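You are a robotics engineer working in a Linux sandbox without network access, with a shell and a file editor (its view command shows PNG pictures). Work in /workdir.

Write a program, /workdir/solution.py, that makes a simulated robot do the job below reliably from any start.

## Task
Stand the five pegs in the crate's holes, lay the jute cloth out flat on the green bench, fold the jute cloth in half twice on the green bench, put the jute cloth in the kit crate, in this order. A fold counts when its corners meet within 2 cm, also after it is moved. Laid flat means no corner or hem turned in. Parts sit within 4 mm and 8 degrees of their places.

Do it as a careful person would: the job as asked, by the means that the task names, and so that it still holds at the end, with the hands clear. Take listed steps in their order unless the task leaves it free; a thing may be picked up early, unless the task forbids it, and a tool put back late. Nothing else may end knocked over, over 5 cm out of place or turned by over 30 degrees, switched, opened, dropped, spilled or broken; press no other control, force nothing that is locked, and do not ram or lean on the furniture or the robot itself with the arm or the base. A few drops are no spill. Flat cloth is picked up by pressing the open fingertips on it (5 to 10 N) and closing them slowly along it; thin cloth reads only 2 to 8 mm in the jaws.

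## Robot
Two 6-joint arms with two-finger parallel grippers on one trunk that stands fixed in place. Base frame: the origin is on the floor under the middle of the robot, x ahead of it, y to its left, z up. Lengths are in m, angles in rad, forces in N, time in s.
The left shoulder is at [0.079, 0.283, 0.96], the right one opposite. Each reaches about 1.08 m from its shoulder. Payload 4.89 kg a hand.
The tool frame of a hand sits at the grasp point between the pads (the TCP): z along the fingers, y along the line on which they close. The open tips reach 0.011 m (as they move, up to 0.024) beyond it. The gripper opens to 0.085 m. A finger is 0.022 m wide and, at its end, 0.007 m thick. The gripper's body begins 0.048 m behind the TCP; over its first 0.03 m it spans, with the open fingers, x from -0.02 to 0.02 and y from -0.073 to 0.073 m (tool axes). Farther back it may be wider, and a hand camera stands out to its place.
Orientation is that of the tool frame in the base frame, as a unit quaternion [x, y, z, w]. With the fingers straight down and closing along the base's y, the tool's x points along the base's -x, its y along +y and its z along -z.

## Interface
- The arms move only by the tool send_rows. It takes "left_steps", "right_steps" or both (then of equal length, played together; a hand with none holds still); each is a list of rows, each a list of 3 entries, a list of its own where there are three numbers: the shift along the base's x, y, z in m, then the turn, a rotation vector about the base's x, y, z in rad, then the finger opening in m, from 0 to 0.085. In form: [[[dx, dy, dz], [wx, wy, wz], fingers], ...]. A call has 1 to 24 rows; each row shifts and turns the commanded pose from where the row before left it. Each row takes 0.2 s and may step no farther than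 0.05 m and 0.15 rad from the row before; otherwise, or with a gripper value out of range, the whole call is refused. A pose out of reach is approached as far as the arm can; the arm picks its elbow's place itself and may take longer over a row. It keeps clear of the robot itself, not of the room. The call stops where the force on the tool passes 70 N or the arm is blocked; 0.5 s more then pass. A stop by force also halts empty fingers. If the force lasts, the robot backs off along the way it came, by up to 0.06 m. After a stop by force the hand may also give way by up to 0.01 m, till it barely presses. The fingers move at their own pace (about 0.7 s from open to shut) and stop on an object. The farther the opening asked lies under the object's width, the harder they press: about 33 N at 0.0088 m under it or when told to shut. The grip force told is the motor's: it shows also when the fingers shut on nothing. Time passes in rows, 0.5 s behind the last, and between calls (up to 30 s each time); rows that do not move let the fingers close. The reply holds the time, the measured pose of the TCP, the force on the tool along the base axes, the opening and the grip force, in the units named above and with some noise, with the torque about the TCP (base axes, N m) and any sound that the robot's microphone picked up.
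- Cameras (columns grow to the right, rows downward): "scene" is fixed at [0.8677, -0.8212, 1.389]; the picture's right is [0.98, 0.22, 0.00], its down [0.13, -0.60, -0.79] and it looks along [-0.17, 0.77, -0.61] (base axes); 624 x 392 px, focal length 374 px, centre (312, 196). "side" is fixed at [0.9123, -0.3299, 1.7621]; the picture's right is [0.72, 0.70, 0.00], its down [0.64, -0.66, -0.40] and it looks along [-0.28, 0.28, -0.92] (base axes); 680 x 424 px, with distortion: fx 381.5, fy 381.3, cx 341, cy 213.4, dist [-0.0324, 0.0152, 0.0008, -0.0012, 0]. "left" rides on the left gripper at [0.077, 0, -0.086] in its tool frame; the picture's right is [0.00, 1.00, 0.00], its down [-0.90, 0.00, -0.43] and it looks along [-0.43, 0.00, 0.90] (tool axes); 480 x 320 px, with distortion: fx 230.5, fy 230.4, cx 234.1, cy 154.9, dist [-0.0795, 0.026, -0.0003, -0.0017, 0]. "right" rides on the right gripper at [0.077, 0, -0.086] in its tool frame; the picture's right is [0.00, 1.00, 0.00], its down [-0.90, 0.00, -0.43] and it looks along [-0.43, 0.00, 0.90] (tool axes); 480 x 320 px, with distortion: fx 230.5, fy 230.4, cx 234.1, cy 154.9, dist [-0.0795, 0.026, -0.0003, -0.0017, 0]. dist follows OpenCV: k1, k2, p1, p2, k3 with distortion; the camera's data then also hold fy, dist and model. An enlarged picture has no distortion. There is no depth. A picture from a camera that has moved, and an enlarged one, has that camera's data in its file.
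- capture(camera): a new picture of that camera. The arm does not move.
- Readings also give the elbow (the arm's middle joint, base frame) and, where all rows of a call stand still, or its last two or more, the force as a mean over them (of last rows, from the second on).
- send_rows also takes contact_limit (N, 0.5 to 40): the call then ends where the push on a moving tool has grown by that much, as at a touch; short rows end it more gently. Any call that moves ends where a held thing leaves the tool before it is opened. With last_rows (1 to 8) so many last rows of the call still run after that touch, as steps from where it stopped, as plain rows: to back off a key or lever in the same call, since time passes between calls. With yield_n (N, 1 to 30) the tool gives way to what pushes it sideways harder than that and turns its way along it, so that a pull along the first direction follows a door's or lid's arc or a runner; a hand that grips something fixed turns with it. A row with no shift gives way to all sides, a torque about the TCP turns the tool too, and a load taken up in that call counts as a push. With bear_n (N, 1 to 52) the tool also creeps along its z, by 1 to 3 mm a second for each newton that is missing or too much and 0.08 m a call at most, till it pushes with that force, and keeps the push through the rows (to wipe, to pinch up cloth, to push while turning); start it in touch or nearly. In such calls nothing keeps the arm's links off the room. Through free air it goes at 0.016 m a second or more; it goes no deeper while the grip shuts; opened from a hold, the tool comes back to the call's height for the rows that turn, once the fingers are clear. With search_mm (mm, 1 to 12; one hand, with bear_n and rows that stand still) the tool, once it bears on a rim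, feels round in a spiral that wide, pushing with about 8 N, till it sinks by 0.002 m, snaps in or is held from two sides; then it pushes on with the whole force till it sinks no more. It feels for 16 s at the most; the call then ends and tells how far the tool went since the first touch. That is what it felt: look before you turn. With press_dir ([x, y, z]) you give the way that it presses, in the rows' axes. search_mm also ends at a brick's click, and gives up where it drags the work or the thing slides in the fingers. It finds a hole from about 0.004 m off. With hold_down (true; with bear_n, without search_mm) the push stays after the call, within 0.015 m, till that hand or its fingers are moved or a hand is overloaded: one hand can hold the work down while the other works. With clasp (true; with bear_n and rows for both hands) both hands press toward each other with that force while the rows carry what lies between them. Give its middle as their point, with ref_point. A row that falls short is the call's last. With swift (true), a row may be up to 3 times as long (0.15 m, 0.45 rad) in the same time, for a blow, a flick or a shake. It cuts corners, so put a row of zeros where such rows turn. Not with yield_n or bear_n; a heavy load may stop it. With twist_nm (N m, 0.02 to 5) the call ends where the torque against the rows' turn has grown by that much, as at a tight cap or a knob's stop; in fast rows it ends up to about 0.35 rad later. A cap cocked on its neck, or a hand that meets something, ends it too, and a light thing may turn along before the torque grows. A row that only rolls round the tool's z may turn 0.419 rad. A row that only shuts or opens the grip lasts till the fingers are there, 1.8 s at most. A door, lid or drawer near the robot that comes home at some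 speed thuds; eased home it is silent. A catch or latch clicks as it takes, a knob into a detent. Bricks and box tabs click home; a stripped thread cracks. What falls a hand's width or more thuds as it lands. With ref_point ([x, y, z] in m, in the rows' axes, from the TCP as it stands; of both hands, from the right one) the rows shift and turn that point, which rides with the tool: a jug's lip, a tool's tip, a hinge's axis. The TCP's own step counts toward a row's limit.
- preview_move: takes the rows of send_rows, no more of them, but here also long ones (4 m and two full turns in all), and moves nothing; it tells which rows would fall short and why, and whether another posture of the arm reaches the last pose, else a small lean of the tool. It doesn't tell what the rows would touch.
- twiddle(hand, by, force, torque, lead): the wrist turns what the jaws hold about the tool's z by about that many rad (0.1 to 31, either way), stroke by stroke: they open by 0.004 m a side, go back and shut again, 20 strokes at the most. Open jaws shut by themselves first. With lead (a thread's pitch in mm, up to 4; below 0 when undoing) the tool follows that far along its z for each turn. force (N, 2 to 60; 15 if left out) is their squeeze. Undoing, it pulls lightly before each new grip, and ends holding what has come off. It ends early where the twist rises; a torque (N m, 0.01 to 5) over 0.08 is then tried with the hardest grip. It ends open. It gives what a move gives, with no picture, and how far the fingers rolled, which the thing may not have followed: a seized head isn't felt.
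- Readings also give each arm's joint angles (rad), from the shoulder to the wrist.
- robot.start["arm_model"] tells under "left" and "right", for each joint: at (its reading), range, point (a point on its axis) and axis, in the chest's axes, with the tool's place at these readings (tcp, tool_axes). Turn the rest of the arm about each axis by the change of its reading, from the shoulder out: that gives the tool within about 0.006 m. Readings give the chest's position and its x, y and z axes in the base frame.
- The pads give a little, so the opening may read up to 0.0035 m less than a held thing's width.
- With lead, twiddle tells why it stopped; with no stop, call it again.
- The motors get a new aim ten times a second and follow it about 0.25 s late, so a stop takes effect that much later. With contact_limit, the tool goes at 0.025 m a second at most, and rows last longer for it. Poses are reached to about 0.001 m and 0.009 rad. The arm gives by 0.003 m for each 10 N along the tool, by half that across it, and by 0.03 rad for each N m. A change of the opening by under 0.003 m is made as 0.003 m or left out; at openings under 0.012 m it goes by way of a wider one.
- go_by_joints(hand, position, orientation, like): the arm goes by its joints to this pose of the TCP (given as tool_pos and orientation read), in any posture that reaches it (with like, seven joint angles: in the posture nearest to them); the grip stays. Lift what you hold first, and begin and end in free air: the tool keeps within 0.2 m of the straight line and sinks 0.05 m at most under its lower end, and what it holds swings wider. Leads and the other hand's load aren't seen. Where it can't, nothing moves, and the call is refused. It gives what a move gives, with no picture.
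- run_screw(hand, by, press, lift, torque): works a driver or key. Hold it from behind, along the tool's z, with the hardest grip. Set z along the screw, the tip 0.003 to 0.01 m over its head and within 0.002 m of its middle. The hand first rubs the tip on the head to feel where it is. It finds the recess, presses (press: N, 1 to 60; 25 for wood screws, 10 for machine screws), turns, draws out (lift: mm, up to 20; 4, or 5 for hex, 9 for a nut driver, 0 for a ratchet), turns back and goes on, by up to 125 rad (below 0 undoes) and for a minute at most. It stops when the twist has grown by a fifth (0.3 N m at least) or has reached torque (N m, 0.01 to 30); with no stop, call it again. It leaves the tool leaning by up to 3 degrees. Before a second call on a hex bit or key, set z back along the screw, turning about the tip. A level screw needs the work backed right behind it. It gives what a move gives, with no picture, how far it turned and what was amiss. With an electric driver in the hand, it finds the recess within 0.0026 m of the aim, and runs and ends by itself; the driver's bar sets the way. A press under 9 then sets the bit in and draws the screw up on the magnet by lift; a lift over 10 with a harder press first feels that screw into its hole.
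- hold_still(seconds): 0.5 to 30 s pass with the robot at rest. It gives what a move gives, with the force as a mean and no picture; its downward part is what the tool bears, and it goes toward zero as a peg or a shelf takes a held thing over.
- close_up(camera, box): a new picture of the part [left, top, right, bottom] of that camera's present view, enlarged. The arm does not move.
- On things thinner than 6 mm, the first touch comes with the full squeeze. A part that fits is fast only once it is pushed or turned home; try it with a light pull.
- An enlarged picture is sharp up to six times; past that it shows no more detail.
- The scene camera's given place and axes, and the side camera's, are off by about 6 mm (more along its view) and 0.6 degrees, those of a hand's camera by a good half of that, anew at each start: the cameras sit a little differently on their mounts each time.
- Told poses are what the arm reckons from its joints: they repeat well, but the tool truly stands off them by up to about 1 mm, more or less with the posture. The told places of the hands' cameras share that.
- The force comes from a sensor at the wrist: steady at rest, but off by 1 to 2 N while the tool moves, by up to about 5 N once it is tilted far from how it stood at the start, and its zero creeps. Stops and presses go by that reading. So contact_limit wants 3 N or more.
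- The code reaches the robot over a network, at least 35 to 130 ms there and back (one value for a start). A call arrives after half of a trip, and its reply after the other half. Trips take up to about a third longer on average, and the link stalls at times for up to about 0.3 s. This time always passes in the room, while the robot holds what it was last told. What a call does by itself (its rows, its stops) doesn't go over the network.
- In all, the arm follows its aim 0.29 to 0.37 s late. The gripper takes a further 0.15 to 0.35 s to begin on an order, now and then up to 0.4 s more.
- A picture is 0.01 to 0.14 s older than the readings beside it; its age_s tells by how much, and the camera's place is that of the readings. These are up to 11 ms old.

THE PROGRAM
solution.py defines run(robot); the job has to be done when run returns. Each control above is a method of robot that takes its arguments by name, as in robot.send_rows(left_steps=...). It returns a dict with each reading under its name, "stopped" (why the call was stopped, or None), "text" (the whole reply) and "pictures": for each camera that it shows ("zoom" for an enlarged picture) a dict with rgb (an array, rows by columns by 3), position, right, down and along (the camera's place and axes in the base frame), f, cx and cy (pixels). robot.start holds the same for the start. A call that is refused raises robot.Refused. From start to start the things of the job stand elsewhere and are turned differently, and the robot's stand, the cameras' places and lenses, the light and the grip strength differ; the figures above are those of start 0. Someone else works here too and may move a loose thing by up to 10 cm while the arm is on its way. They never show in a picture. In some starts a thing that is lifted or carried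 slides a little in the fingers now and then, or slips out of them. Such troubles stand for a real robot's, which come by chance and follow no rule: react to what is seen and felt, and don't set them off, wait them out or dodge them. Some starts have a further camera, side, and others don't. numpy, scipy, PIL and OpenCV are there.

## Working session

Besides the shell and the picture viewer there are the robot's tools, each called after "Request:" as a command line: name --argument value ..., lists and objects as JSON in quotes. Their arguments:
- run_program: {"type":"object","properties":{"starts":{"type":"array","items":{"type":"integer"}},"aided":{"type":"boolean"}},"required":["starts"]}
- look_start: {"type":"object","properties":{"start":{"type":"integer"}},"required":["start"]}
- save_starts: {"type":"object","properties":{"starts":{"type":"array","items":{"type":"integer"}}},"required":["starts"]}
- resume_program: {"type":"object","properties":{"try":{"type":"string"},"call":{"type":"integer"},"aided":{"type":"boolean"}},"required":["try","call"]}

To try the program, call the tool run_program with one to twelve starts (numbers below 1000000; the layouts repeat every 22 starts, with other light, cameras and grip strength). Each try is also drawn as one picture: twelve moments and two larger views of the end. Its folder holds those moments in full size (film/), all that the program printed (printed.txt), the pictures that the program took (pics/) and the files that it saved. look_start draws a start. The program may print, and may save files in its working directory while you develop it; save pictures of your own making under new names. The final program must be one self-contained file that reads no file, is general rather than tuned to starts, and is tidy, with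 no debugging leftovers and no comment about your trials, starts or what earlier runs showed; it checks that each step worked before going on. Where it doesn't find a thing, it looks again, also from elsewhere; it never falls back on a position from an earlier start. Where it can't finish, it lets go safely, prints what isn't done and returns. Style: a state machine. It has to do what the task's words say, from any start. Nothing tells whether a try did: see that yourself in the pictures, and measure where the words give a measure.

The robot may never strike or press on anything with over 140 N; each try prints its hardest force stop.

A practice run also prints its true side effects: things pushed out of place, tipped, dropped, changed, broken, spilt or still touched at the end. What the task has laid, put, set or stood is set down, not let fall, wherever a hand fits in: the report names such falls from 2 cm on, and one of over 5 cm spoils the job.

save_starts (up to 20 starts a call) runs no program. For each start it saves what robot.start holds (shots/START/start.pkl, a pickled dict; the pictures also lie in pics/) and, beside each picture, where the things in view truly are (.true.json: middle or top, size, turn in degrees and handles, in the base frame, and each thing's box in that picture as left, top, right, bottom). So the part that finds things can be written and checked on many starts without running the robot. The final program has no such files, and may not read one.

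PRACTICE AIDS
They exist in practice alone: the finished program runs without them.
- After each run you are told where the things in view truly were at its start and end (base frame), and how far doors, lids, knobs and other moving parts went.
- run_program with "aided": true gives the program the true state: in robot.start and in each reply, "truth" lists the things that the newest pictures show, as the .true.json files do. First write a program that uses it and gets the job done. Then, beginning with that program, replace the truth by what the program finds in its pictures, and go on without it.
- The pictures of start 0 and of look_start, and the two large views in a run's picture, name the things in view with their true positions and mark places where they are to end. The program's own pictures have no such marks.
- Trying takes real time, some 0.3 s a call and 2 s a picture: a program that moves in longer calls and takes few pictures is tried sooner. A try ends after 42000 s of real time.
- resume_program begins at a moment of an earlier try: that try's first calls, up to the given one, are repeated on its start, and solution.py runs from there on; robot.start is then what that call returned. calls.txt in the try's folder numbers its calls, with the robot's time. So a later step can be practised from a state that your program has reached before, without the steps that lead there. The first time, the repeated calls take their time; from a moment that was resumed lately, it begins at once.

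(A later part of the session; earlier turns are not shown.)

```bash
cd /workdir; ls; cat build.sh; wc -l src/*; cat src/a_head.py src/b_view.py
```

```text
build.sh
dev
pics
runs
shots
solution.py
src
start0
#!/bin/bash
cd /workdir
if [ -z "$1" ]; then cat src/[a-z]_*.py > solution.py; else cat src/[a-z]_*.py dev/wrap.py dev/$1.py > solution.py; fi
python3 -c "import ast;ast.parse(open('solution.py').read())" && wc -l solution.py
   63 src/a_head.py
   75 src/b_view.py
  204 src/c_see.py
  166 src/d_arms.py
  216 src/e_pegs.py
  229 src/f_cloth.py
   19 src/g_run.py
  972 total
"""Stands five pegs in the crate's holes, spreads the jute cloth, folds it twice and lays it in the crate.

The left hand draws each peg by its head and passes it to the right hand, which sets it.  Whenever the
cloth has to be lifted it is first slid a little over the bench's front edge, so that the jaws can take
it by its faces without curling a corner.  Every place comes from the pictures of the two hand cameras;
the bench is taken to stand square to the robot.
"""
import re
from collections import Counter, namedtuple
from itertools import combinations

import cv2
import numpy as np
from scipy import ndimage, optimize
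from scipy.spatial.transform import Rotation

HANDS = ("left", "right")
SIDE = {"left": 1, "right": -1}
X, Y, Z = np.eye(3)

# Sizes of the robot and of the things, in metres.
FULL_GAP = 0.085
ARM_LENGTH, WRIST_OFFSET, WRIST_LINK, HAND_LENGTH = 0.805, 0.133, 0.1, 0.242
PEG_COUNT = 5
PEG_SPAN = 0.101  # from the middle of the head to the tip
HOLE_PITCH, HOLE_DEPTH, RAIL_HEIGHT = 0.048, 0.035, 0.040
HEAD_HEIGHT = RAIL_HEIGHT - HOLE_DEPTH + PEG_SPAN  # over the bench, in the block as in the crate
CRATE_LENGTH, CRATE_WIDTH, RAIL_WIDTH, CRATE_WALL = 0.33, 0.24, 0.044, 0.006
CLOTH_LENGTH, CLOTH_WIDTH = 0.436, 0.355

# How things are held: lengths in metres, angles in radians.
HEAD_PITCH = 0.3  # between the left hand and a peg that it draws
SHAFT_PITCH = 0.9  # between the right hand and a peg that it sets
SHAFT_GRIP = 0.045  # from the head to the right hand's grip
EDGE_PITCH = 1.15  # of a hand that takes cloth at the bench's edge
OVERHANG = 0.027
HEM_INSET = 0.013  # from the cloth's side to the middle of a finger


class Setback(Exception):
    """A step did not work out; the job looks again and goes on from what it finds."""


def unit(v):
    return np.asarray(v, float) / np.linalg.norm(v)


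def at(point, z):
    return np.array([point[0], point[1], z], float)


def heading(v):
    return float(np.arctan2(v[1], v[0]))


def distance(a, b):
    return np.linalg.norm(np.subtract(a, b), axis=-1)


def nearest(points, goal, within):
    """The point nearest to goal, or None if none is that near."""
    return min((p for p in points if distance(p, goal) < within), key=lambda p: distance(p, goal), default=None)


# ---------------------------------------------------------------- cameras

class View:
    """A picture with its camera.

    mount is the camera's shift and turn from its told place, in its own axes.  Colours are given
    relative to green, the bench's colour in this camera, which takes out the light and the colour cast.
    """

    def __init__(self, picture, mount=np.zeros(6), green=1.0):
        told = np.array([picture["right"], picture["down"], picture["along"]], float)
        self.rgb = (np.asarray(picture["rgb"]) / green).astype(np.float32)
        self.pos = np.asarray(picture["position"], float) + mount[:3] @ told
        self.axes = Rotation.from_rotvec(mount[3:]).as_matrix().T @ told
        self.focus = np.array([picture["f"], picture.get("fy", picture["f"])], float)
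        self.centre = np.array([picture["cx"], picture["cy"]], float) - 0.5
        self.dist = picture.get("dist", np.zeros(5))

    def pixels(self, points):
        local = (points - self.pos) @ self.axes.T
        x, y = np.moveaxis(local[..., :2] / np.maximum(local[..., 2:], 1e-3), -1, 0)
        k1, k2, p1, p2, k3 = self.dist
        r2 = np.minimum(x * x + y * y, 3.0)
        radial = 1 + r2 * (k1 + r2 * (k2 + r2 * k3))
        bent = np.stack([x * radial + 2 * p1 * x * y + p2 * (r2 + 2 * x * x),
                         y * radial + 2 * p2 * x * y + p1 * (r2 + 2 * y * y)], -1)
        return np.clip(bent, -9, 9) * self.focus + self.centre

    def colours(self, points):
        """The colours at a two-dimensional array of points; black where they are out of the picture."""
        return cv2.remap(self.rgb, self.pixels(points).astype(np.float32), None, cv2.INTER_LINEAR)

    def ray(self, point):
        return self.pos, unit(point - self.pos)

    def hide_fingers(self, pos, rot):
        """Blacks out the corners of the picture in which the fully open fingers stand."""
        tips = pos + rot.apply([(0.012, side * (FULL_GAP / 2 - 0.006), 0.012) for side in (-1, 1)])
        (left, row), (right, _) = self.pixels(tips).astype(int)
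        self.rgb[row:, :left] = self.rgb[row:, right:] = 0


def mount_error(picture, pos, rot):
    """How a hand's camera sits off its told place, from the outline of the fully open pads."""
    stretches = (((-0.011, 0, -0.012), (-0.011, 0, 0.006), (-1, 0, 0)),
                 ((-0.006, 0, 0.0112), (0.006, 0, 0.0112), (0, 0, 1)),
                 ((0.0103, 0.001, 0.0093), (0.0103, 0.006, 0.0093), (0.4, 0, 0.3)))
    inner, outer = (pos + rot.apply([(point + Y * FULL_GAP / 2 + side * np.array(out)) * (1, finger, 1)
                                     for first, last, out in stretches for finger in (-1, 1)
                                     for point in np.linspace(first, last, 10)]) for side in (-0.001, 0.001))

    def contrast(view, shifts):
        moved = -shifts[:, None] @ view.axes
        step = np.abs(view.colours(inner + moved) - view.colours(outer + moved)).sum(-1)
        return np.sqrt(step).sum(-1)

    def mount(values):
        return np.r_[values[:3], 0, 0, 20 * values[3]]

    shifts = np.mgrid[-9:10, -9:10, -14:15].reshape(3, -1).T * 0.001
    rough = np.r_[shifts[np.argmax(contrast(View(picture), shifts))], 0]
    fit = optimize.minimize(lambda values: -contrast(View(picture, mount(values)), np.zeros((1, 3)))[0], rough,
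                            method="Nelder-Mead",
                            options={"initial_simplex": rough + 0.0005 * np.eye(5, 4), "xatol": 2e-5, "fatol": 0.1})
    return mount(fit.x)


def bench_green(pictures):
    pixels = np.concatenate([np.reshape(p["rgb"], (-1, 3)) for p in pictures]).astype(float)
    green = pixels[pixels[:, 1] > 1.12 * np.maximum(pixels[:, 0], pixels[:, 2]) + 3]
    if len(green) < len(pixels) / 50:
        raise Setback("the green bench is not in sight")
    return np.median(green, axis=0)
```

```bash
cd /workdir; cat src/c_see.py
```

```text
# ---------------------------------------------------------------- finding things

def tints(colours):
    """Red and blue relative to green, and the brightness; all three are 1 on the bench."""
    red, green, blue = np.moveaxis(colours + 0.05, -1, 0)
    return red / green, blue / green, green / 1.05


def is_bench(colours):
    red, blue, bright = tints(colours)
    return (red < 1.18) & (blue < 1.17) & (blue > 0.7) & (bright > 0.2)


def is_yellow(colours):
    red, blue, _ = tints(colours)
    return (red > 1.25) & (blue < 0.58)


def is_brown(colours):
    red, blue, _ = tints(colours)
    return (red > 1.3) & (blue > 0.55) & (blue < 1.1)


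def is_dark_wood(colours):
    red, _, bright = tints(colours)
    return is_brown(colours) & (red > 2.1 * np.sqrt(bright))


def disc(radius):
    return cv2.getStructuringElement(cv2.MORPH_ELLIPSE, (2 * radius + 1,) * 2)


def morph(mask, how, radius):
    return cv2.morphologyEx(mask.astype(np.uint8), how, disc(radius)) > 0


def regions(mask):
    """The connected parts of a mask as index arrays, largest first."""
    labels, _ = ndimage.label(mask)
    return sorted(ndimage.value_indices(labels, ignore_value=0).values(), key=lambda cells: -len(cells[0]))


def level_grid(middle, half_x, half_y):
    """The points of a level rectangle, a millimetre apart, with x along the first axis."""
    x, y = np.arange(-half_x, half_x, 0.001), np.arange(-half_y, half_y, 0.001)
    return middle + x[:, None, None] * X + y[None, :, None] * Y


def find_front(view, middle):
    """The x of the bench's front edge, near middle; None if it does not show."""
    points = level_grid(middle, 0.2, 0.25)
    colours = view.colours(points)
    parts = regions(morph(is_bench(colours), cv2.MORPH_OPEN, 3))
    if not parts:
        return None
    rows, columns = parts[0]
    first = ndimage.minimum(rows, columns, np.unique(columns))
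    row = int(np.median(first))
    if row < 10 or np.mean(np.abs(first - row) < 4) < 0.4 or not colours[row - 10, len(colours[0]) // 2].any():
        return None
    return points[row, 0, 0] - 0.0005


def find_holes(view, middle, half_x, half_y):
    """Middles of the round dark spots in pale wood, on the level of middle."""
    points = level_grid(middle, half_x, half_y)
    colours = view.colours(points)
    shade = np.log(colours[..., 0] + 0.1)
    ring = disc(10) - np.pad(disc(8), 2)
    rim = cv2.erode(ndimage.gaussian_filter(shade, 1), ring)
    deep = (rim - ndimage.gaussian_filter(shade, 2) > 0.15) & (rim > 0.15)
    holes = []
    for cells in regions(deep):
        hole = points[cells].mean(0)
        near = distance(points, hole) < 0.009
        weight = np.clip((np.percentile(shade[near], 70) - shade[near] - 0.08) / 0.15, 0, 1)
        if weight.sum() > 30:
            holes.append(np.average(points[near], axis=0, weights=weight))
    return holes


def find_heads(view, middle, half_x, half_y):
    """Middles of the heads of standing pegs, on the level of middle."""
    points = level_grid(middle, half_x, half_y)
    room = ndimage.distance_transform_edt(is_yellow(view.colours(points)))
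    return [np.average(points[cells], axis=0, weights=room[cells] - 9) for cells in regions(room > 9.5)]


def find_row(points, slack, within):
    """Five evenly spaced places from right to left with one of the points at each; None if there are none."""
    rows = []
    for first, last in combinations(sorted(points, key=lambda p: p[1]), 2):
        if abs(distance(first, last) / (HOLE_PITCH * (PEG_COUNT - 1)) - 1) < slack:
            found = [nearest(points, place, within) for place in np.linspace(first, last, PEG_COUNT)]
            if all(p is not None for p in found):
                steps = np.arange(PEG_COUNT)
                step, start = np.polyfit(steps, found, 1)
                row = start + steps[:, None] * step
                rows.append((distance(row, found).sum(), row))
    return min(rows, key=lambda r: r[0])[1] if rows else None


def find_tip(view, peg):
    """The ray to the tip of a held peg that is about where peg (head, tip) says; None if it does not show."""
    axis, sight = unit(peg[1] - peg[0]), unit(peg[1] - view.pos)
    side = unit(np.cross(axis, sight))
    ahead = np.cross(sight, side)
    along, across = np.arange(-0.016, 0.025, 0.00025), np.arange(-0.012, 0.012, 0.00025)
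    points = peg[1] + along[:, None, None] * ahead + across[None, :, None] * side
    parts = [cells for cells in regions(is_yellow(view.colours(points))) if cells[0].min() == 0]
    if not parts or not 20 < parts[0][0].max() < len(along) - 2:
        return None
    rows, columns = parts[0]
    end = along[rows.max()] - 0.002 * abs(axis @ sight)
    return view.ray(peg[1] + end * ahead + across[columns[rows > rows.max() - 16]].mean() * side)


def find_lying(view, middle, half_x, half_y):
    """Head and tip of each yellow thing that looks like a single peg lying on the level of middle."""
    points = level_grid(middle, half_x, half_y)
    yellow = is_yellow(view.colours(points))
    room = ndimage.distance_transform_edt(yellow)
    pegs = []
    for cells in regions(yellow):
        spots = points[cells]
        if not 350 < len(spots) < 2000:
            continue
        axis = np.linalg.eigh(np.cov(spots.T))[1][:, -1]
        along, across = (spots - spots.mean(0)) @ np.array([axis, np.cross(Z, axis)]).T @ np.eye(2)[:, :1], None
        along, across = along[:, 0], (spots - spots.mean(0)) @ np.cross(Z, axis)
        if np.ptp(across[along > along.max() - 0.015]) > np.ptp(across[along < along.min() + 0.015]):
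            along = -along
        wide = (along < along.min() + 0.03) & (np.abs(across) > 0.007)
        if 0.06 < np.ptp(along) < 0.14 and wide.any():
            pegs.append(np.array([spots[wide].mean(0), spots[along > along.max() - 0.002].mean(0)]))
    return pegs


def fit_peg(guess, slack, head_rays=(), tip_rays=(), tip_level=None):
    """Head and tip of a peg from rays to them; slack tells how far each may be from the guess."""
    def misfit(values):
        peg = values.reshape(2, 3)
        terms = [((peg - guess) / np.reshape(slack, (2, 1))).ravel(), [(distance(*peg) - PEG_SPAN) / 0.001]]
        for end, rays in zip(peg, (head_rays, tip_rays)):
            terms += [np.cross(end - origin, way) / 0.0005 for origin, way in rays]
        if tip_level is not None:
            terms.append([(peg[1, 2] - tip_level) / 0.0002])
        return np.concatenate(terms)

    return optimize.least_squares(misfit, np.ravel(guess), x_scale=0.001).x.reshape(2, 3)


class Crate:
    """The crate, placed by the row of holes in its near rail (from right to left)."""

    def __init__(self, holes):
        self.holes = holes
        self.rail = holes.mean(0)
        self.across = unit(holes[-1] - holes[0])
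        self.along = np.cross(self.across, Z)
        self.middle = self.rail + self.along * (CRATE_LENGTH - RAIL_WIDTH) / 2
        self.floor = at(self.middle + self.along * (RAIL_WIDTH - CRATE_WALL) / 2, self.rail[2] - HOLE_DEPTH)
        self.left = self.middle[1] + (abs(self.along[1]) * CRATE_LENGTH + abs(self.across[1]) * CRATE_WIDTH) / 2

    def covers(self, points, margin):
        offset = points - self.middle
        return ((np.abs(offset @ self.along) < CRATE_LENGTH / 2 + margin)
                & (np.abs(offset @ self.across) < CRATE_WIDTH / 2 + margin))


def find_cloth(views, middle, crate):
    """The points that the cloth covers on the bench round middle, and those that the peg block covers."""
    points = level_grid(middle, 0.33, 0.42)
    cloth = block = np.zeros(points.shape[:2], bool)
    for view in views:
        colours = view.colours(points)
        dark = morph(morph(is_dark_wood(colours), cv2.MORPH_CLOSE, 3), cv2.MORPH_OPEN, 14)
        cloth = cloth | is_brown(colours) & ~morph(dark, cv2.MORPH_DILATE, 8)
        block = block | dark
    beside = ~crate.covers(points, 0.008)
    parts = regions(morph(cloth & beside, cv2.MORPH_OPEN, 3))
    if not parts or len(parts[0][0]) < 8000:
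        raise Setback("the cloth is not in sight")
    return points[parts[0]], points[block & beside]


def corner(points, a, b):
    """The corner of a patch whose two edges there face the ways a and b."""
    near = points[distance(points, points[np.argmax(points @ (a + b))]) < 0.022]
    return a * (near @ a).max() + b * (near @ b).max() + Z * near[0, 2]


def near_hem(cloth):
    """The two ends of the cloth's longest straight edge that faces the robot."""
    hull = cv2.approxPolyDP(cv2.convexHull(cloth[:, :2].astype(np.float32)), 0.008, True)[:, 0]
    edges = np.roll(hull, -1, 0) - hull
    across = -unit(at(edges[np.argmin(edges[:, 1])], 0))
    return {hand: corner(cloth, np.cross(Z, across), SIDE[hand] * across) for hand in HANDS}


def far_corners(cloth):
    return {hand: corner(cloth, X, SIDE[hand] * Y) for hand in HANDS}
```

```bash
cd /workdir; cat src/d_arms.py src/e_pegs.py
```

```text
# ---------------------------------------------------------------- moving

Pose = namedtuple("Pose", "pos rot gap", defaults=(None, None, None))  # what is left out stays as it is


def upright(yaw):
    """Fingers straight down; at yaw 0 they close along y and the camera is on the robot's side."""
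    return Rotation.from_euler("z", yaw) * Rotation.from_quat([0, 1, 0, 0])


def lean(rot, toward, angle):
    """rot with the fingers swung toward a level direction."""
    return Rotation.from_rotvec(np.cross(unit(toward), Z) * angle) * rot


def pitched(toward, angle):
    """Fingers swung toward a level direction, closing across it, with the camera beneath them."""
    return lean(upright(heading(toward)), toward, angle)


def edgewise(side, pitch=0.0):
    """Fingers swung forward, closing in the plane of that swing; side +1 has the camera on the right."""
    return lean(upright(side * np.pi / 2), X, pitch)


def tip_reach(gap):
    """How far the fingertips stand beyond the TCP."""
    return np.interp(gap, (0.02, 0.04, 0.06, FULL_GAP), (0.024, 0.022, 0.0185, 0.011))


def by_tips(tips, rot, gap=None):
    return Pose(tips - rot.apply(Z) * tip_reach(gap or 0), rot, gap)


def shifted(pose, shift):
    return pose._replace(pos=pose.pos + shift)


class Arms:
    """Both arms: their latest readings, their cameras, and moves along straight legs."""

    def __init__(self, robot):
        self.robot = robot
        self.reply = robot.start
        self.asked = dict.fromkeys(HANDS, FULL_GAP)
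        self.loaded = set()
        self.cameras = {}
        chest = np.array(robot.start["chest position"])
        self.shoulder = {hand: chest + robot.start["arm_model"][hand]["point"][0] for hand in HANDS}

    def pos(self, hand):
        return np.array(self.reply[hand + "_tool_pos"])

    def rot(self, hand):
        return Rotation.from_quat(self.reply[hand + "_orientation"])

    def gap(self, hand):
        return self.reply[hand + "_finger_gap"]

    def tips(self, hand):
        return self.pos(hand) + self.rot(hand).apply(Z) * tip_reach(self.gap(hand))

    def to_tool(self, hand, points):
        return self.rot(hand).inv().apply(points - self.pos(hand))

    def to_base(self, hand, points):
        return self.pos(hand) + self.rot(hand).apply(points)

    def holds(self, hand):
        return self.asked[hand] == 0 and self.gap(hand) > 0.0007

    def outward(self, hand, point):
        return unit(at(point - self.shoulder[hand], 0))

    def reaches(self, hand, pose):
        fingers = pose.rot.apply(Z)
        wrist = pose.pos - HAND_LENGTH * fingers - self.shoulder[hand]
        out = np.sqrt(max(wrist[0] ** 2 + wrist[1] ** 2 - WRIST_OFFSET ** 2, 0))
        plane = heading(wrist) + SIDE[hand] * np.arctan2(WRIST_OFFSET, out)
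        pitch = np.arctan2(fingers @ (np.cos(plane), np.sin(plane), 0), -fingers[2])
        return np.hypot(out - WRIST_LINK * np.cos(pitch), wrist[2] - WRIST_LINK * np.sin(pitch)) < ARM_LENGTH

    def reaching(self, hand, tips, rot, gap=None, toward=X):
        """The pose with the fingertips there, leaning as much further as the arm's length asks."""
        for angle in np.arange(0, 0.91, 0.05):
            pose = by_tips(np.asarray(tips), lean(rot, toward, angle), gap)
            if self.reaches(hand, pose):
                break
        return pose

    def capture(self, hand):
        return self.robot.capture(camera=hand)["pictures"][hand]

    def look(self, hand):
        view = View(self.capture(hand), *self.cameras[hand])
        if self.asked[hand] == FULL_GAP:
            view.hide_fingers(self.pos(hand), self.rot(hand))
        return view

    def rows(self, paths, steps):
        """The rows of each hand from where it stands, and the leg that each row belongs to."""
        now = {hand: Pose(self.pos(hand), self.rot(hand), self.asked[hand]) for hand in paths}
        rows, legs = {hand: [] for hand in paths}, []
        for leg, step in enumerate(steps):
            changes = {}
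            for hand, path in paths.items():
                goal = Pose(*(old if new is None else new for new, old in zip(path[leg], now[hand])))
                changes[hand] = goal.pos - now[hand].pos, (goal.rot * now[hand].rot.inv()).as_rotvec()
                now[hand] = goal
            count = max(int(max(np.linalg.norm(shift) / step, np.linalg.norm(turn) / 0.14)) + 1
                        for shift, turn in changes.values())
            for hand, (shift, turn) in changes.items():
                rows[hand] += [[(shift / count).tolist(), (turn / count).tolist(), float(now[hand].gap)]] * count
            legs += [leg] * count
        return rows, legs

    def follow(self, paths, step=0.045, **options):
        """Takes the hands through their poses in time with each other; step is the way per row, or one for each leg.

        Returns whether a contact_limit ended the move.
        """
        steps = np.broadcast_to(step, len(next(iter(paths.values()))))
        rows, legs = self.rows(paths, steps)
        for first in range(0, len(legs), 24):
            sent = {hand: rows[hand][first:first + 24] for hand in paths}
            self.reply = self.robot.send_rows(**{hand + "_steps": sent[hand] for hand in paths}, **options)
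            stopped, text = self.reply["stopped"], self.reply["text"]
            cut = re.search(r"stopped in row (\d+)", text)
            row = min(first + int(cut[1]) if cut else first + 24, len(legs)) - 1
            self.asked.update({hand: rows[hand][row][2] for hand in paths})
            self.loaded -= {hand for hand in paths if self.asked[hand] > 0}
            for hand in self.loaded:
                if not self.holds(hand):
                    raise Setback(f"the {hand} hand lost its hold")
            if "out of reach" in text:
                raise Setback("a place is out of reach")
            if stopped and "left the tool" in stopped and not options and len(legs) > row + 1:
                return self.follow({hand: self.rest_of(path, legs[row]) for hand, path in paths.items()},
                                   steps[legs[row]:])
            if stopped and "contact_limit" in options:
                return True
            if stopped:
                raise Setback(stopped)
        return False

    @staticmethod
    def rest_of(path, leg):
        """The path from that leg on, its first pose filled in from the earlier ones."""
        filled = (next((value for value in reversed(values) if value is not None), None)
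                  for values in zip(*path[:leg + 1]))
        return [Pose(*filled), *path[leg + 1:]]

    def move(self, step=0.045, **goals):
        """Takes the hands straight to their poses and lets them settle."""
        self.follow({hand: [goal, Pose()] for hand, goal in goals.items()}, step)

    def feel(self, hand, goal, step, force):
        """Moves gently; returns whether the hand, or what it holds, met something on the way."""
        return self.follow({hand: [goal]}, step, contact_limit=force)

    def confirm_grip(self, hand, least, most):
        if not least < self.gap(hand) < most:
            raise Setback(f"the {hand} hand did not get hold")
        self.loaded.add(hand)


# ---------------------------------------------------------------- the job

class Job:
    """A state machine: each state is a method that does one step and returns the next state."""

    def __init__(self, robot):
        self.arms = Arms(robot)
        self.top = self.front = self.crate = None  # the bench's height, its front edge's x, the crate
        self.free = []  # numbers of the empty holes
        self.block_spot = None  # where standing pegs were last seen
        self.target = None  # the peg to take next: its head, or head and tip of a fallen one
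        self.peg = None  # head and tip of the held peg in the tool frame
        self.lane = None  # y of the middle of the free bench between crate and block
        self.cloth = None  # the points that the cloth covered at the last look
        self.folds = None  # how often the cloth has been folded since it lay flat
        self.visits = Counter()
        self.todo = ["stand the pegs in the crate", "lay the cloth flat", "fold it once", "fold it twice",
                     "put it in the crate"]

    # ---- getting to know the place

    def survey(self):
        self.calibrate()
        self.find_crate()
        self.front = self.crate.rail[0] - 0.08
        for _ in range(4):
            camera = np.array([self.front + 0.03, self.crate.left, self.top])
            self.arms.move(right=Pose(camera + (0.04, 0, 0.2), lean(upright(0), X, -0.35)))
            edge = find_front(self.arms.look("right"), camera)
            if edge is not None and 0 < camera[0] - edge < 0.07:
                self.front = edge
                return self.choose_peg
            self.front = self.front - 0.1 if edge is None else edge
        raise Setback("the bench's front edge is not in sight")

    def calibrate(self):
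        """Learns how each hand's camera sits and how the bench looks in it, from three pictures."""
        arms, shots = self.arms, {hand: [] for hand in HANDS}
        height = max(arms.pos(hand)[2] for hand in HANDS)
        for x, y in ((0.66, 0.36), (0.74, 0.3), (0.68, 0.26)):
            arms.move(**{hand: Pose(np.array([x, SIDE[hand] * y, height]), upright(0), FULL_GAP) for hand in HANDS})
            for hand in HANDS:
                shots[hand].append((arms.capture(hand), arms.pos(hand), arms.rot(hand)))
        for hand in HANDS:
            arms.cameras[hand] = (np.median([mount_error(*shot) for shot in shots[hand]], axis=0),
                                  bench_green([shot[0] for shot in shots[hand]]))

    def find_crate(self):
        """Finds the empty holes; the height of their rail, and so of the bench, follows from their spacing."""
        arms = self.arms
        height = arms.pos("right")[2]
        for x, y in ((0.68, -0.26), (0.68, -0.48), (0.8, -0.36), (0.58, -0.36), (0.72, -0.1)):
            arms.move(right=arms.reaching("right", (x, y, height), upright(0), FULL_GAP))
            holes = self.measure_row(0.35)
            if holes is not None:
                arms.move(right=self.over_rail(holes.mean(0)))
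                holes = self.measure_row(arms.look("right").pos[2] - holes[0, 2])
            if holes is not None:
                self.crate, self.top = Crate(holes), holes[0, 2] - RAIL_HEIGHT
                return
        raise Setback("the crate is not in sight")

    def measure_row(self, depth):
        view = self.arms.look("right")
        row = find_row(find_holes(view, view.pos + (0.1, 0, -depth), 0.2, 0.35), 0.35, 0.003)
        if row is None:
            return None
        return view.pos + (row - view.pos) * HOLE_PITCH / distance(row[0], row[1])

    def over_rail(self, rail):
        return self.arms.reaching("right", rail + (0.04, 0, 0.19), upright(0),
                                  None if self.arms.holds("right") else FULL_GAP)

    def read_crate(self):
        """Looks where the crate stands now and which of its holes are empty."""
        rail = self.crate.rail
        for shift in (0 * X, 0.06 * Z - 0.04 * X, 0.06 * Z + 0.08 * Y, 0.06 * Z - 0.08 * Y):
            self.arms.move(right=self.over_rail(rail + shift))
            view = self.arms.look("right")
            holes = find_holes(view, rail, 0.2, 0.3)
            heads = [at(head, rail[2]) for head in find_heads(view, at(rail, self.top + HEAD_HEIGHT), 0.2, 0.3)]
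            row = find_row(holes + heads, 0.07, 0.009)
            if row is not None:
                break
        else:
            raise Setback("the crate is not in sight")
        seen = [nearest(holes, place, 0.009) for place in row]
        self.free = [k for k, hole in enumerate(seen) if hole is not None]
        if distance(row, self.crate.holes).max() > 0.009:
            self.crate = Crate(row)
        if self.free:
            self.crate = Crate(self.crate.holes + np.mean([seen[k] - self.crate.holes[k] for k in self.free], axis=0))

    # ---- pegs

    def meeting_point(self):
        """Where a peg's head is while it changes hands."""
        return np.array([self.front + 0.15, self.crate.left + 0.25, self.top + 0.16])

    def choose_peg(self):
        self.read_crate()
        if not self.free:
            self.todo = self.todo[1:] if len(self.todo) == 5 else self.todo
            return self.judge_cloth
        meeting = self.meeting_point()
        spots = [meeting + (dx, dy, 0) for dx, dy in ((0, 0.28), (0.15, 0.28), (0, 0.45), (0.1, 0.12))]
        for spot in ([] if self.block_spot is None else [self.block_spot]) + spots:
            self.arms.move(left=self.arms.reaching("left", at(spot, self.top + 0.3), upright(0), FULL_GAP))
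            heads = find_heads(self.arms.look("left"), at(spot, self.top + HEAD_HEIGHT), 0.25, 0.25)
            heads = [head for head in heads if not self.crate.covers(head, 0.02)]
            if heads:
                self.block_spot = np.mean(heads, axis=0)
                self.target = min(heads, key=lambda head: distance(head, meeting))
                return self.draw_peg
        return self.find_fallen

    def draw_peg(self):
        arms, head = self.arms, self.target
        for _ in range(3):
            outward = arms.outward("left", head)
            rot = arms.reaching("left", head + 0.06 * Z, pitched(outward, HEAD_PITCH), toward=outward).rot
            arms.move(left=Pose(head - 0.07 * rot.apply(Z), rot, 0.045))
            seen = nearest(find_heads(arms.look("left"), head, 0.15, 0.15), head, 0.15)
            if seen is None:
                raise Setback("the peg is no longer there")
            moved, head = distance(seen, head), seen
            if moved < 0.008:
                break
            arms.move(left=Pose(arms.pos("left") + 0.02 * Z))
        self.take_head("left", np.array([head, head - PEG_SPAN * Z]), Pose(head - 0.009 * rot.apply(Z), rot))
        arms.move(0.02, left=Pose(arms.pos("left") + 0.055 * Z))
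        return self.pass_peg

    def take_head(self, hand, peg, grip):
        if self.arms.feel(hand, grip, 0.01, 8):
            raise Setback("something is in the way of the fingers")
        self.arms.follow({hand: [Pose(gap=0)]})
        self.arms.confirm_grip(hand, 0.02, 0.027)
        self.peg = self.arms.to_tool(hand, peg) * (1, 0, 1)

    def peg_pitch(self):
        """The angle between the held peg and the fingers."""
        axis = self.peg[1] - self.peg[0]
        return np.arctan2(axis[0], axis[2])

    def pass_peg(self):
        arms, head = self.arms, self.meeting_point()
        rot = pitched(-Y, min(self.peg_pitch(), (self.peg_pitch() + SHAFT_PITCH) / 2))
        offer = Pose(head - rot.apply(self.peg[0]), rot)
        peg = offer.pos + rot.apply(self.peg)
        ready = shifted(self.shaft_grip(peg), 0.02 * Z - 0.09 * Y)
        arms.follow({"left": [offer, Pose(), Pose()], "right": [shifted(ready, 0.08 * Z), ready, Pose()]})
        peg = arms.to_base("left", self.peg)
        rays = [ray for ray in (find_tip(arms.look(hand), peg) for hand in HANDS) if ray is not None]
        peg = fit_peg(peg, (0.002, 0.008), tip_rays=rays)
        if arms.feel("right", self.shaft_grip(peg), 0.02, 8):
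            raise Setback("the right hand met the peg")
        arms.follow({"right": [Pose(gap=0)]})
        arms.confirm_grip("right", 0.006, 0.012)
        self.peg = arms.to_tool("right", peg) * (1, 0, 1)
        arms.follow({"left": [Pose(gap=0.045)]})
        arms.move(left=Pose(arms.pos("left") - 0.06 * rot.apply(Z) + 0.02 * Z))
        return self.set_peg

    @staticmethod
    def shaft_grip(peg):
        axis = unit(peg[1] - peg[0])
        rot = pitched(Y, SHAFT_PITCH + np.arctan2(axis[1], -axis[2]))
        return Pose(peg[0] + SHAFT_GRIP * axis - 0.012 * rot.apply(Z), rot, 0.035)

    def peg_over(self, point):
        """The right hand's pose that has its peg upright with the tip at point."""
        rot = pitched(self.crate.along, self.peg_pitch())
        return Pose(point - rot.apply(self.peg[1]), rot)

    def see_peg(self, view, tip_level=None):
        peg = self.arms.to_base("right", self.peg)
        ray = find_tip(view, peg)
        if ray is None:
            raise Setback("the peg's tip is not where it should be")
        self.peg = self.arms.to_tool("right", fit_peg(peg, (0.003, 0.005), tip_rays=[ray], tip_level=tip_level))

    def set_peg(self):
        """Rests the tip on the rail beside the hole, where one picture shows exactly how far off it is, then sets it."""
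        arms, crate = self.arms, self.crate
        hole = crate.holes[self.free[0]]
        between_pegs = self.free != list(range(self.free[0], PEG_COUNT))
        entry = hole - 0.06 * crate.along if between_pegs else hole + 0.09 * crate.across
        arms.move(right=self.peg_over(entry + 0.025 * Z))
        for within in (0.012, 0.005):
            view = arms.look("right")
            self.see_peg(view)
            hole = nearest(find_holes(view, hole, 0.04, 0.04), hole, within)
            if hole is None:
                raise Setback("the hole is no longer there")
            beside = hole + 0.013 * crate.along * (-1 if between_pegs else 0) + 0.013 * crate.across * (not between_pegs)
            arms.move(0.025, right=self.peg_over(beside + 0.012 * Z))
        if not arms.feel("right", self.peg_over(beside - 0.008 * Z), 0.002, 4):
            raise Setback("the peg did not meet the rail")
        for _ in range(3):
            self.see_peg(arms.look("right"), hole[2])
            arms.follow({"right": [Pose(arms.pos("right") + 0.004 * Z), self.peg_over(hole + 0.004 * Z), Pose()]}, 0.01)
            arms.feel("right", self.peg_over(hole - (HOLE_DEPTH + 0.003) * Z), 0.004, 5)
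            if arms.to_base("right", self.peg[1])[2] < hole[2] - HOLE_DEPTH + 0.006:
                break
        else:
            raise Setback("the peg does not go into the hole")
        arms.follow({"right": [Pose(gap=0.03)]})
        back = arms.pos("right") - 0.05 * crate.along + 0.02 * Z
        arms.follow({"right": [Pose(back), Pose(back + 0.1 * Z)]}, (0.02, 0.045))
        return self.choose_peg

    def find_fallen(self):
        raise Setback("no peg is in sight")
```

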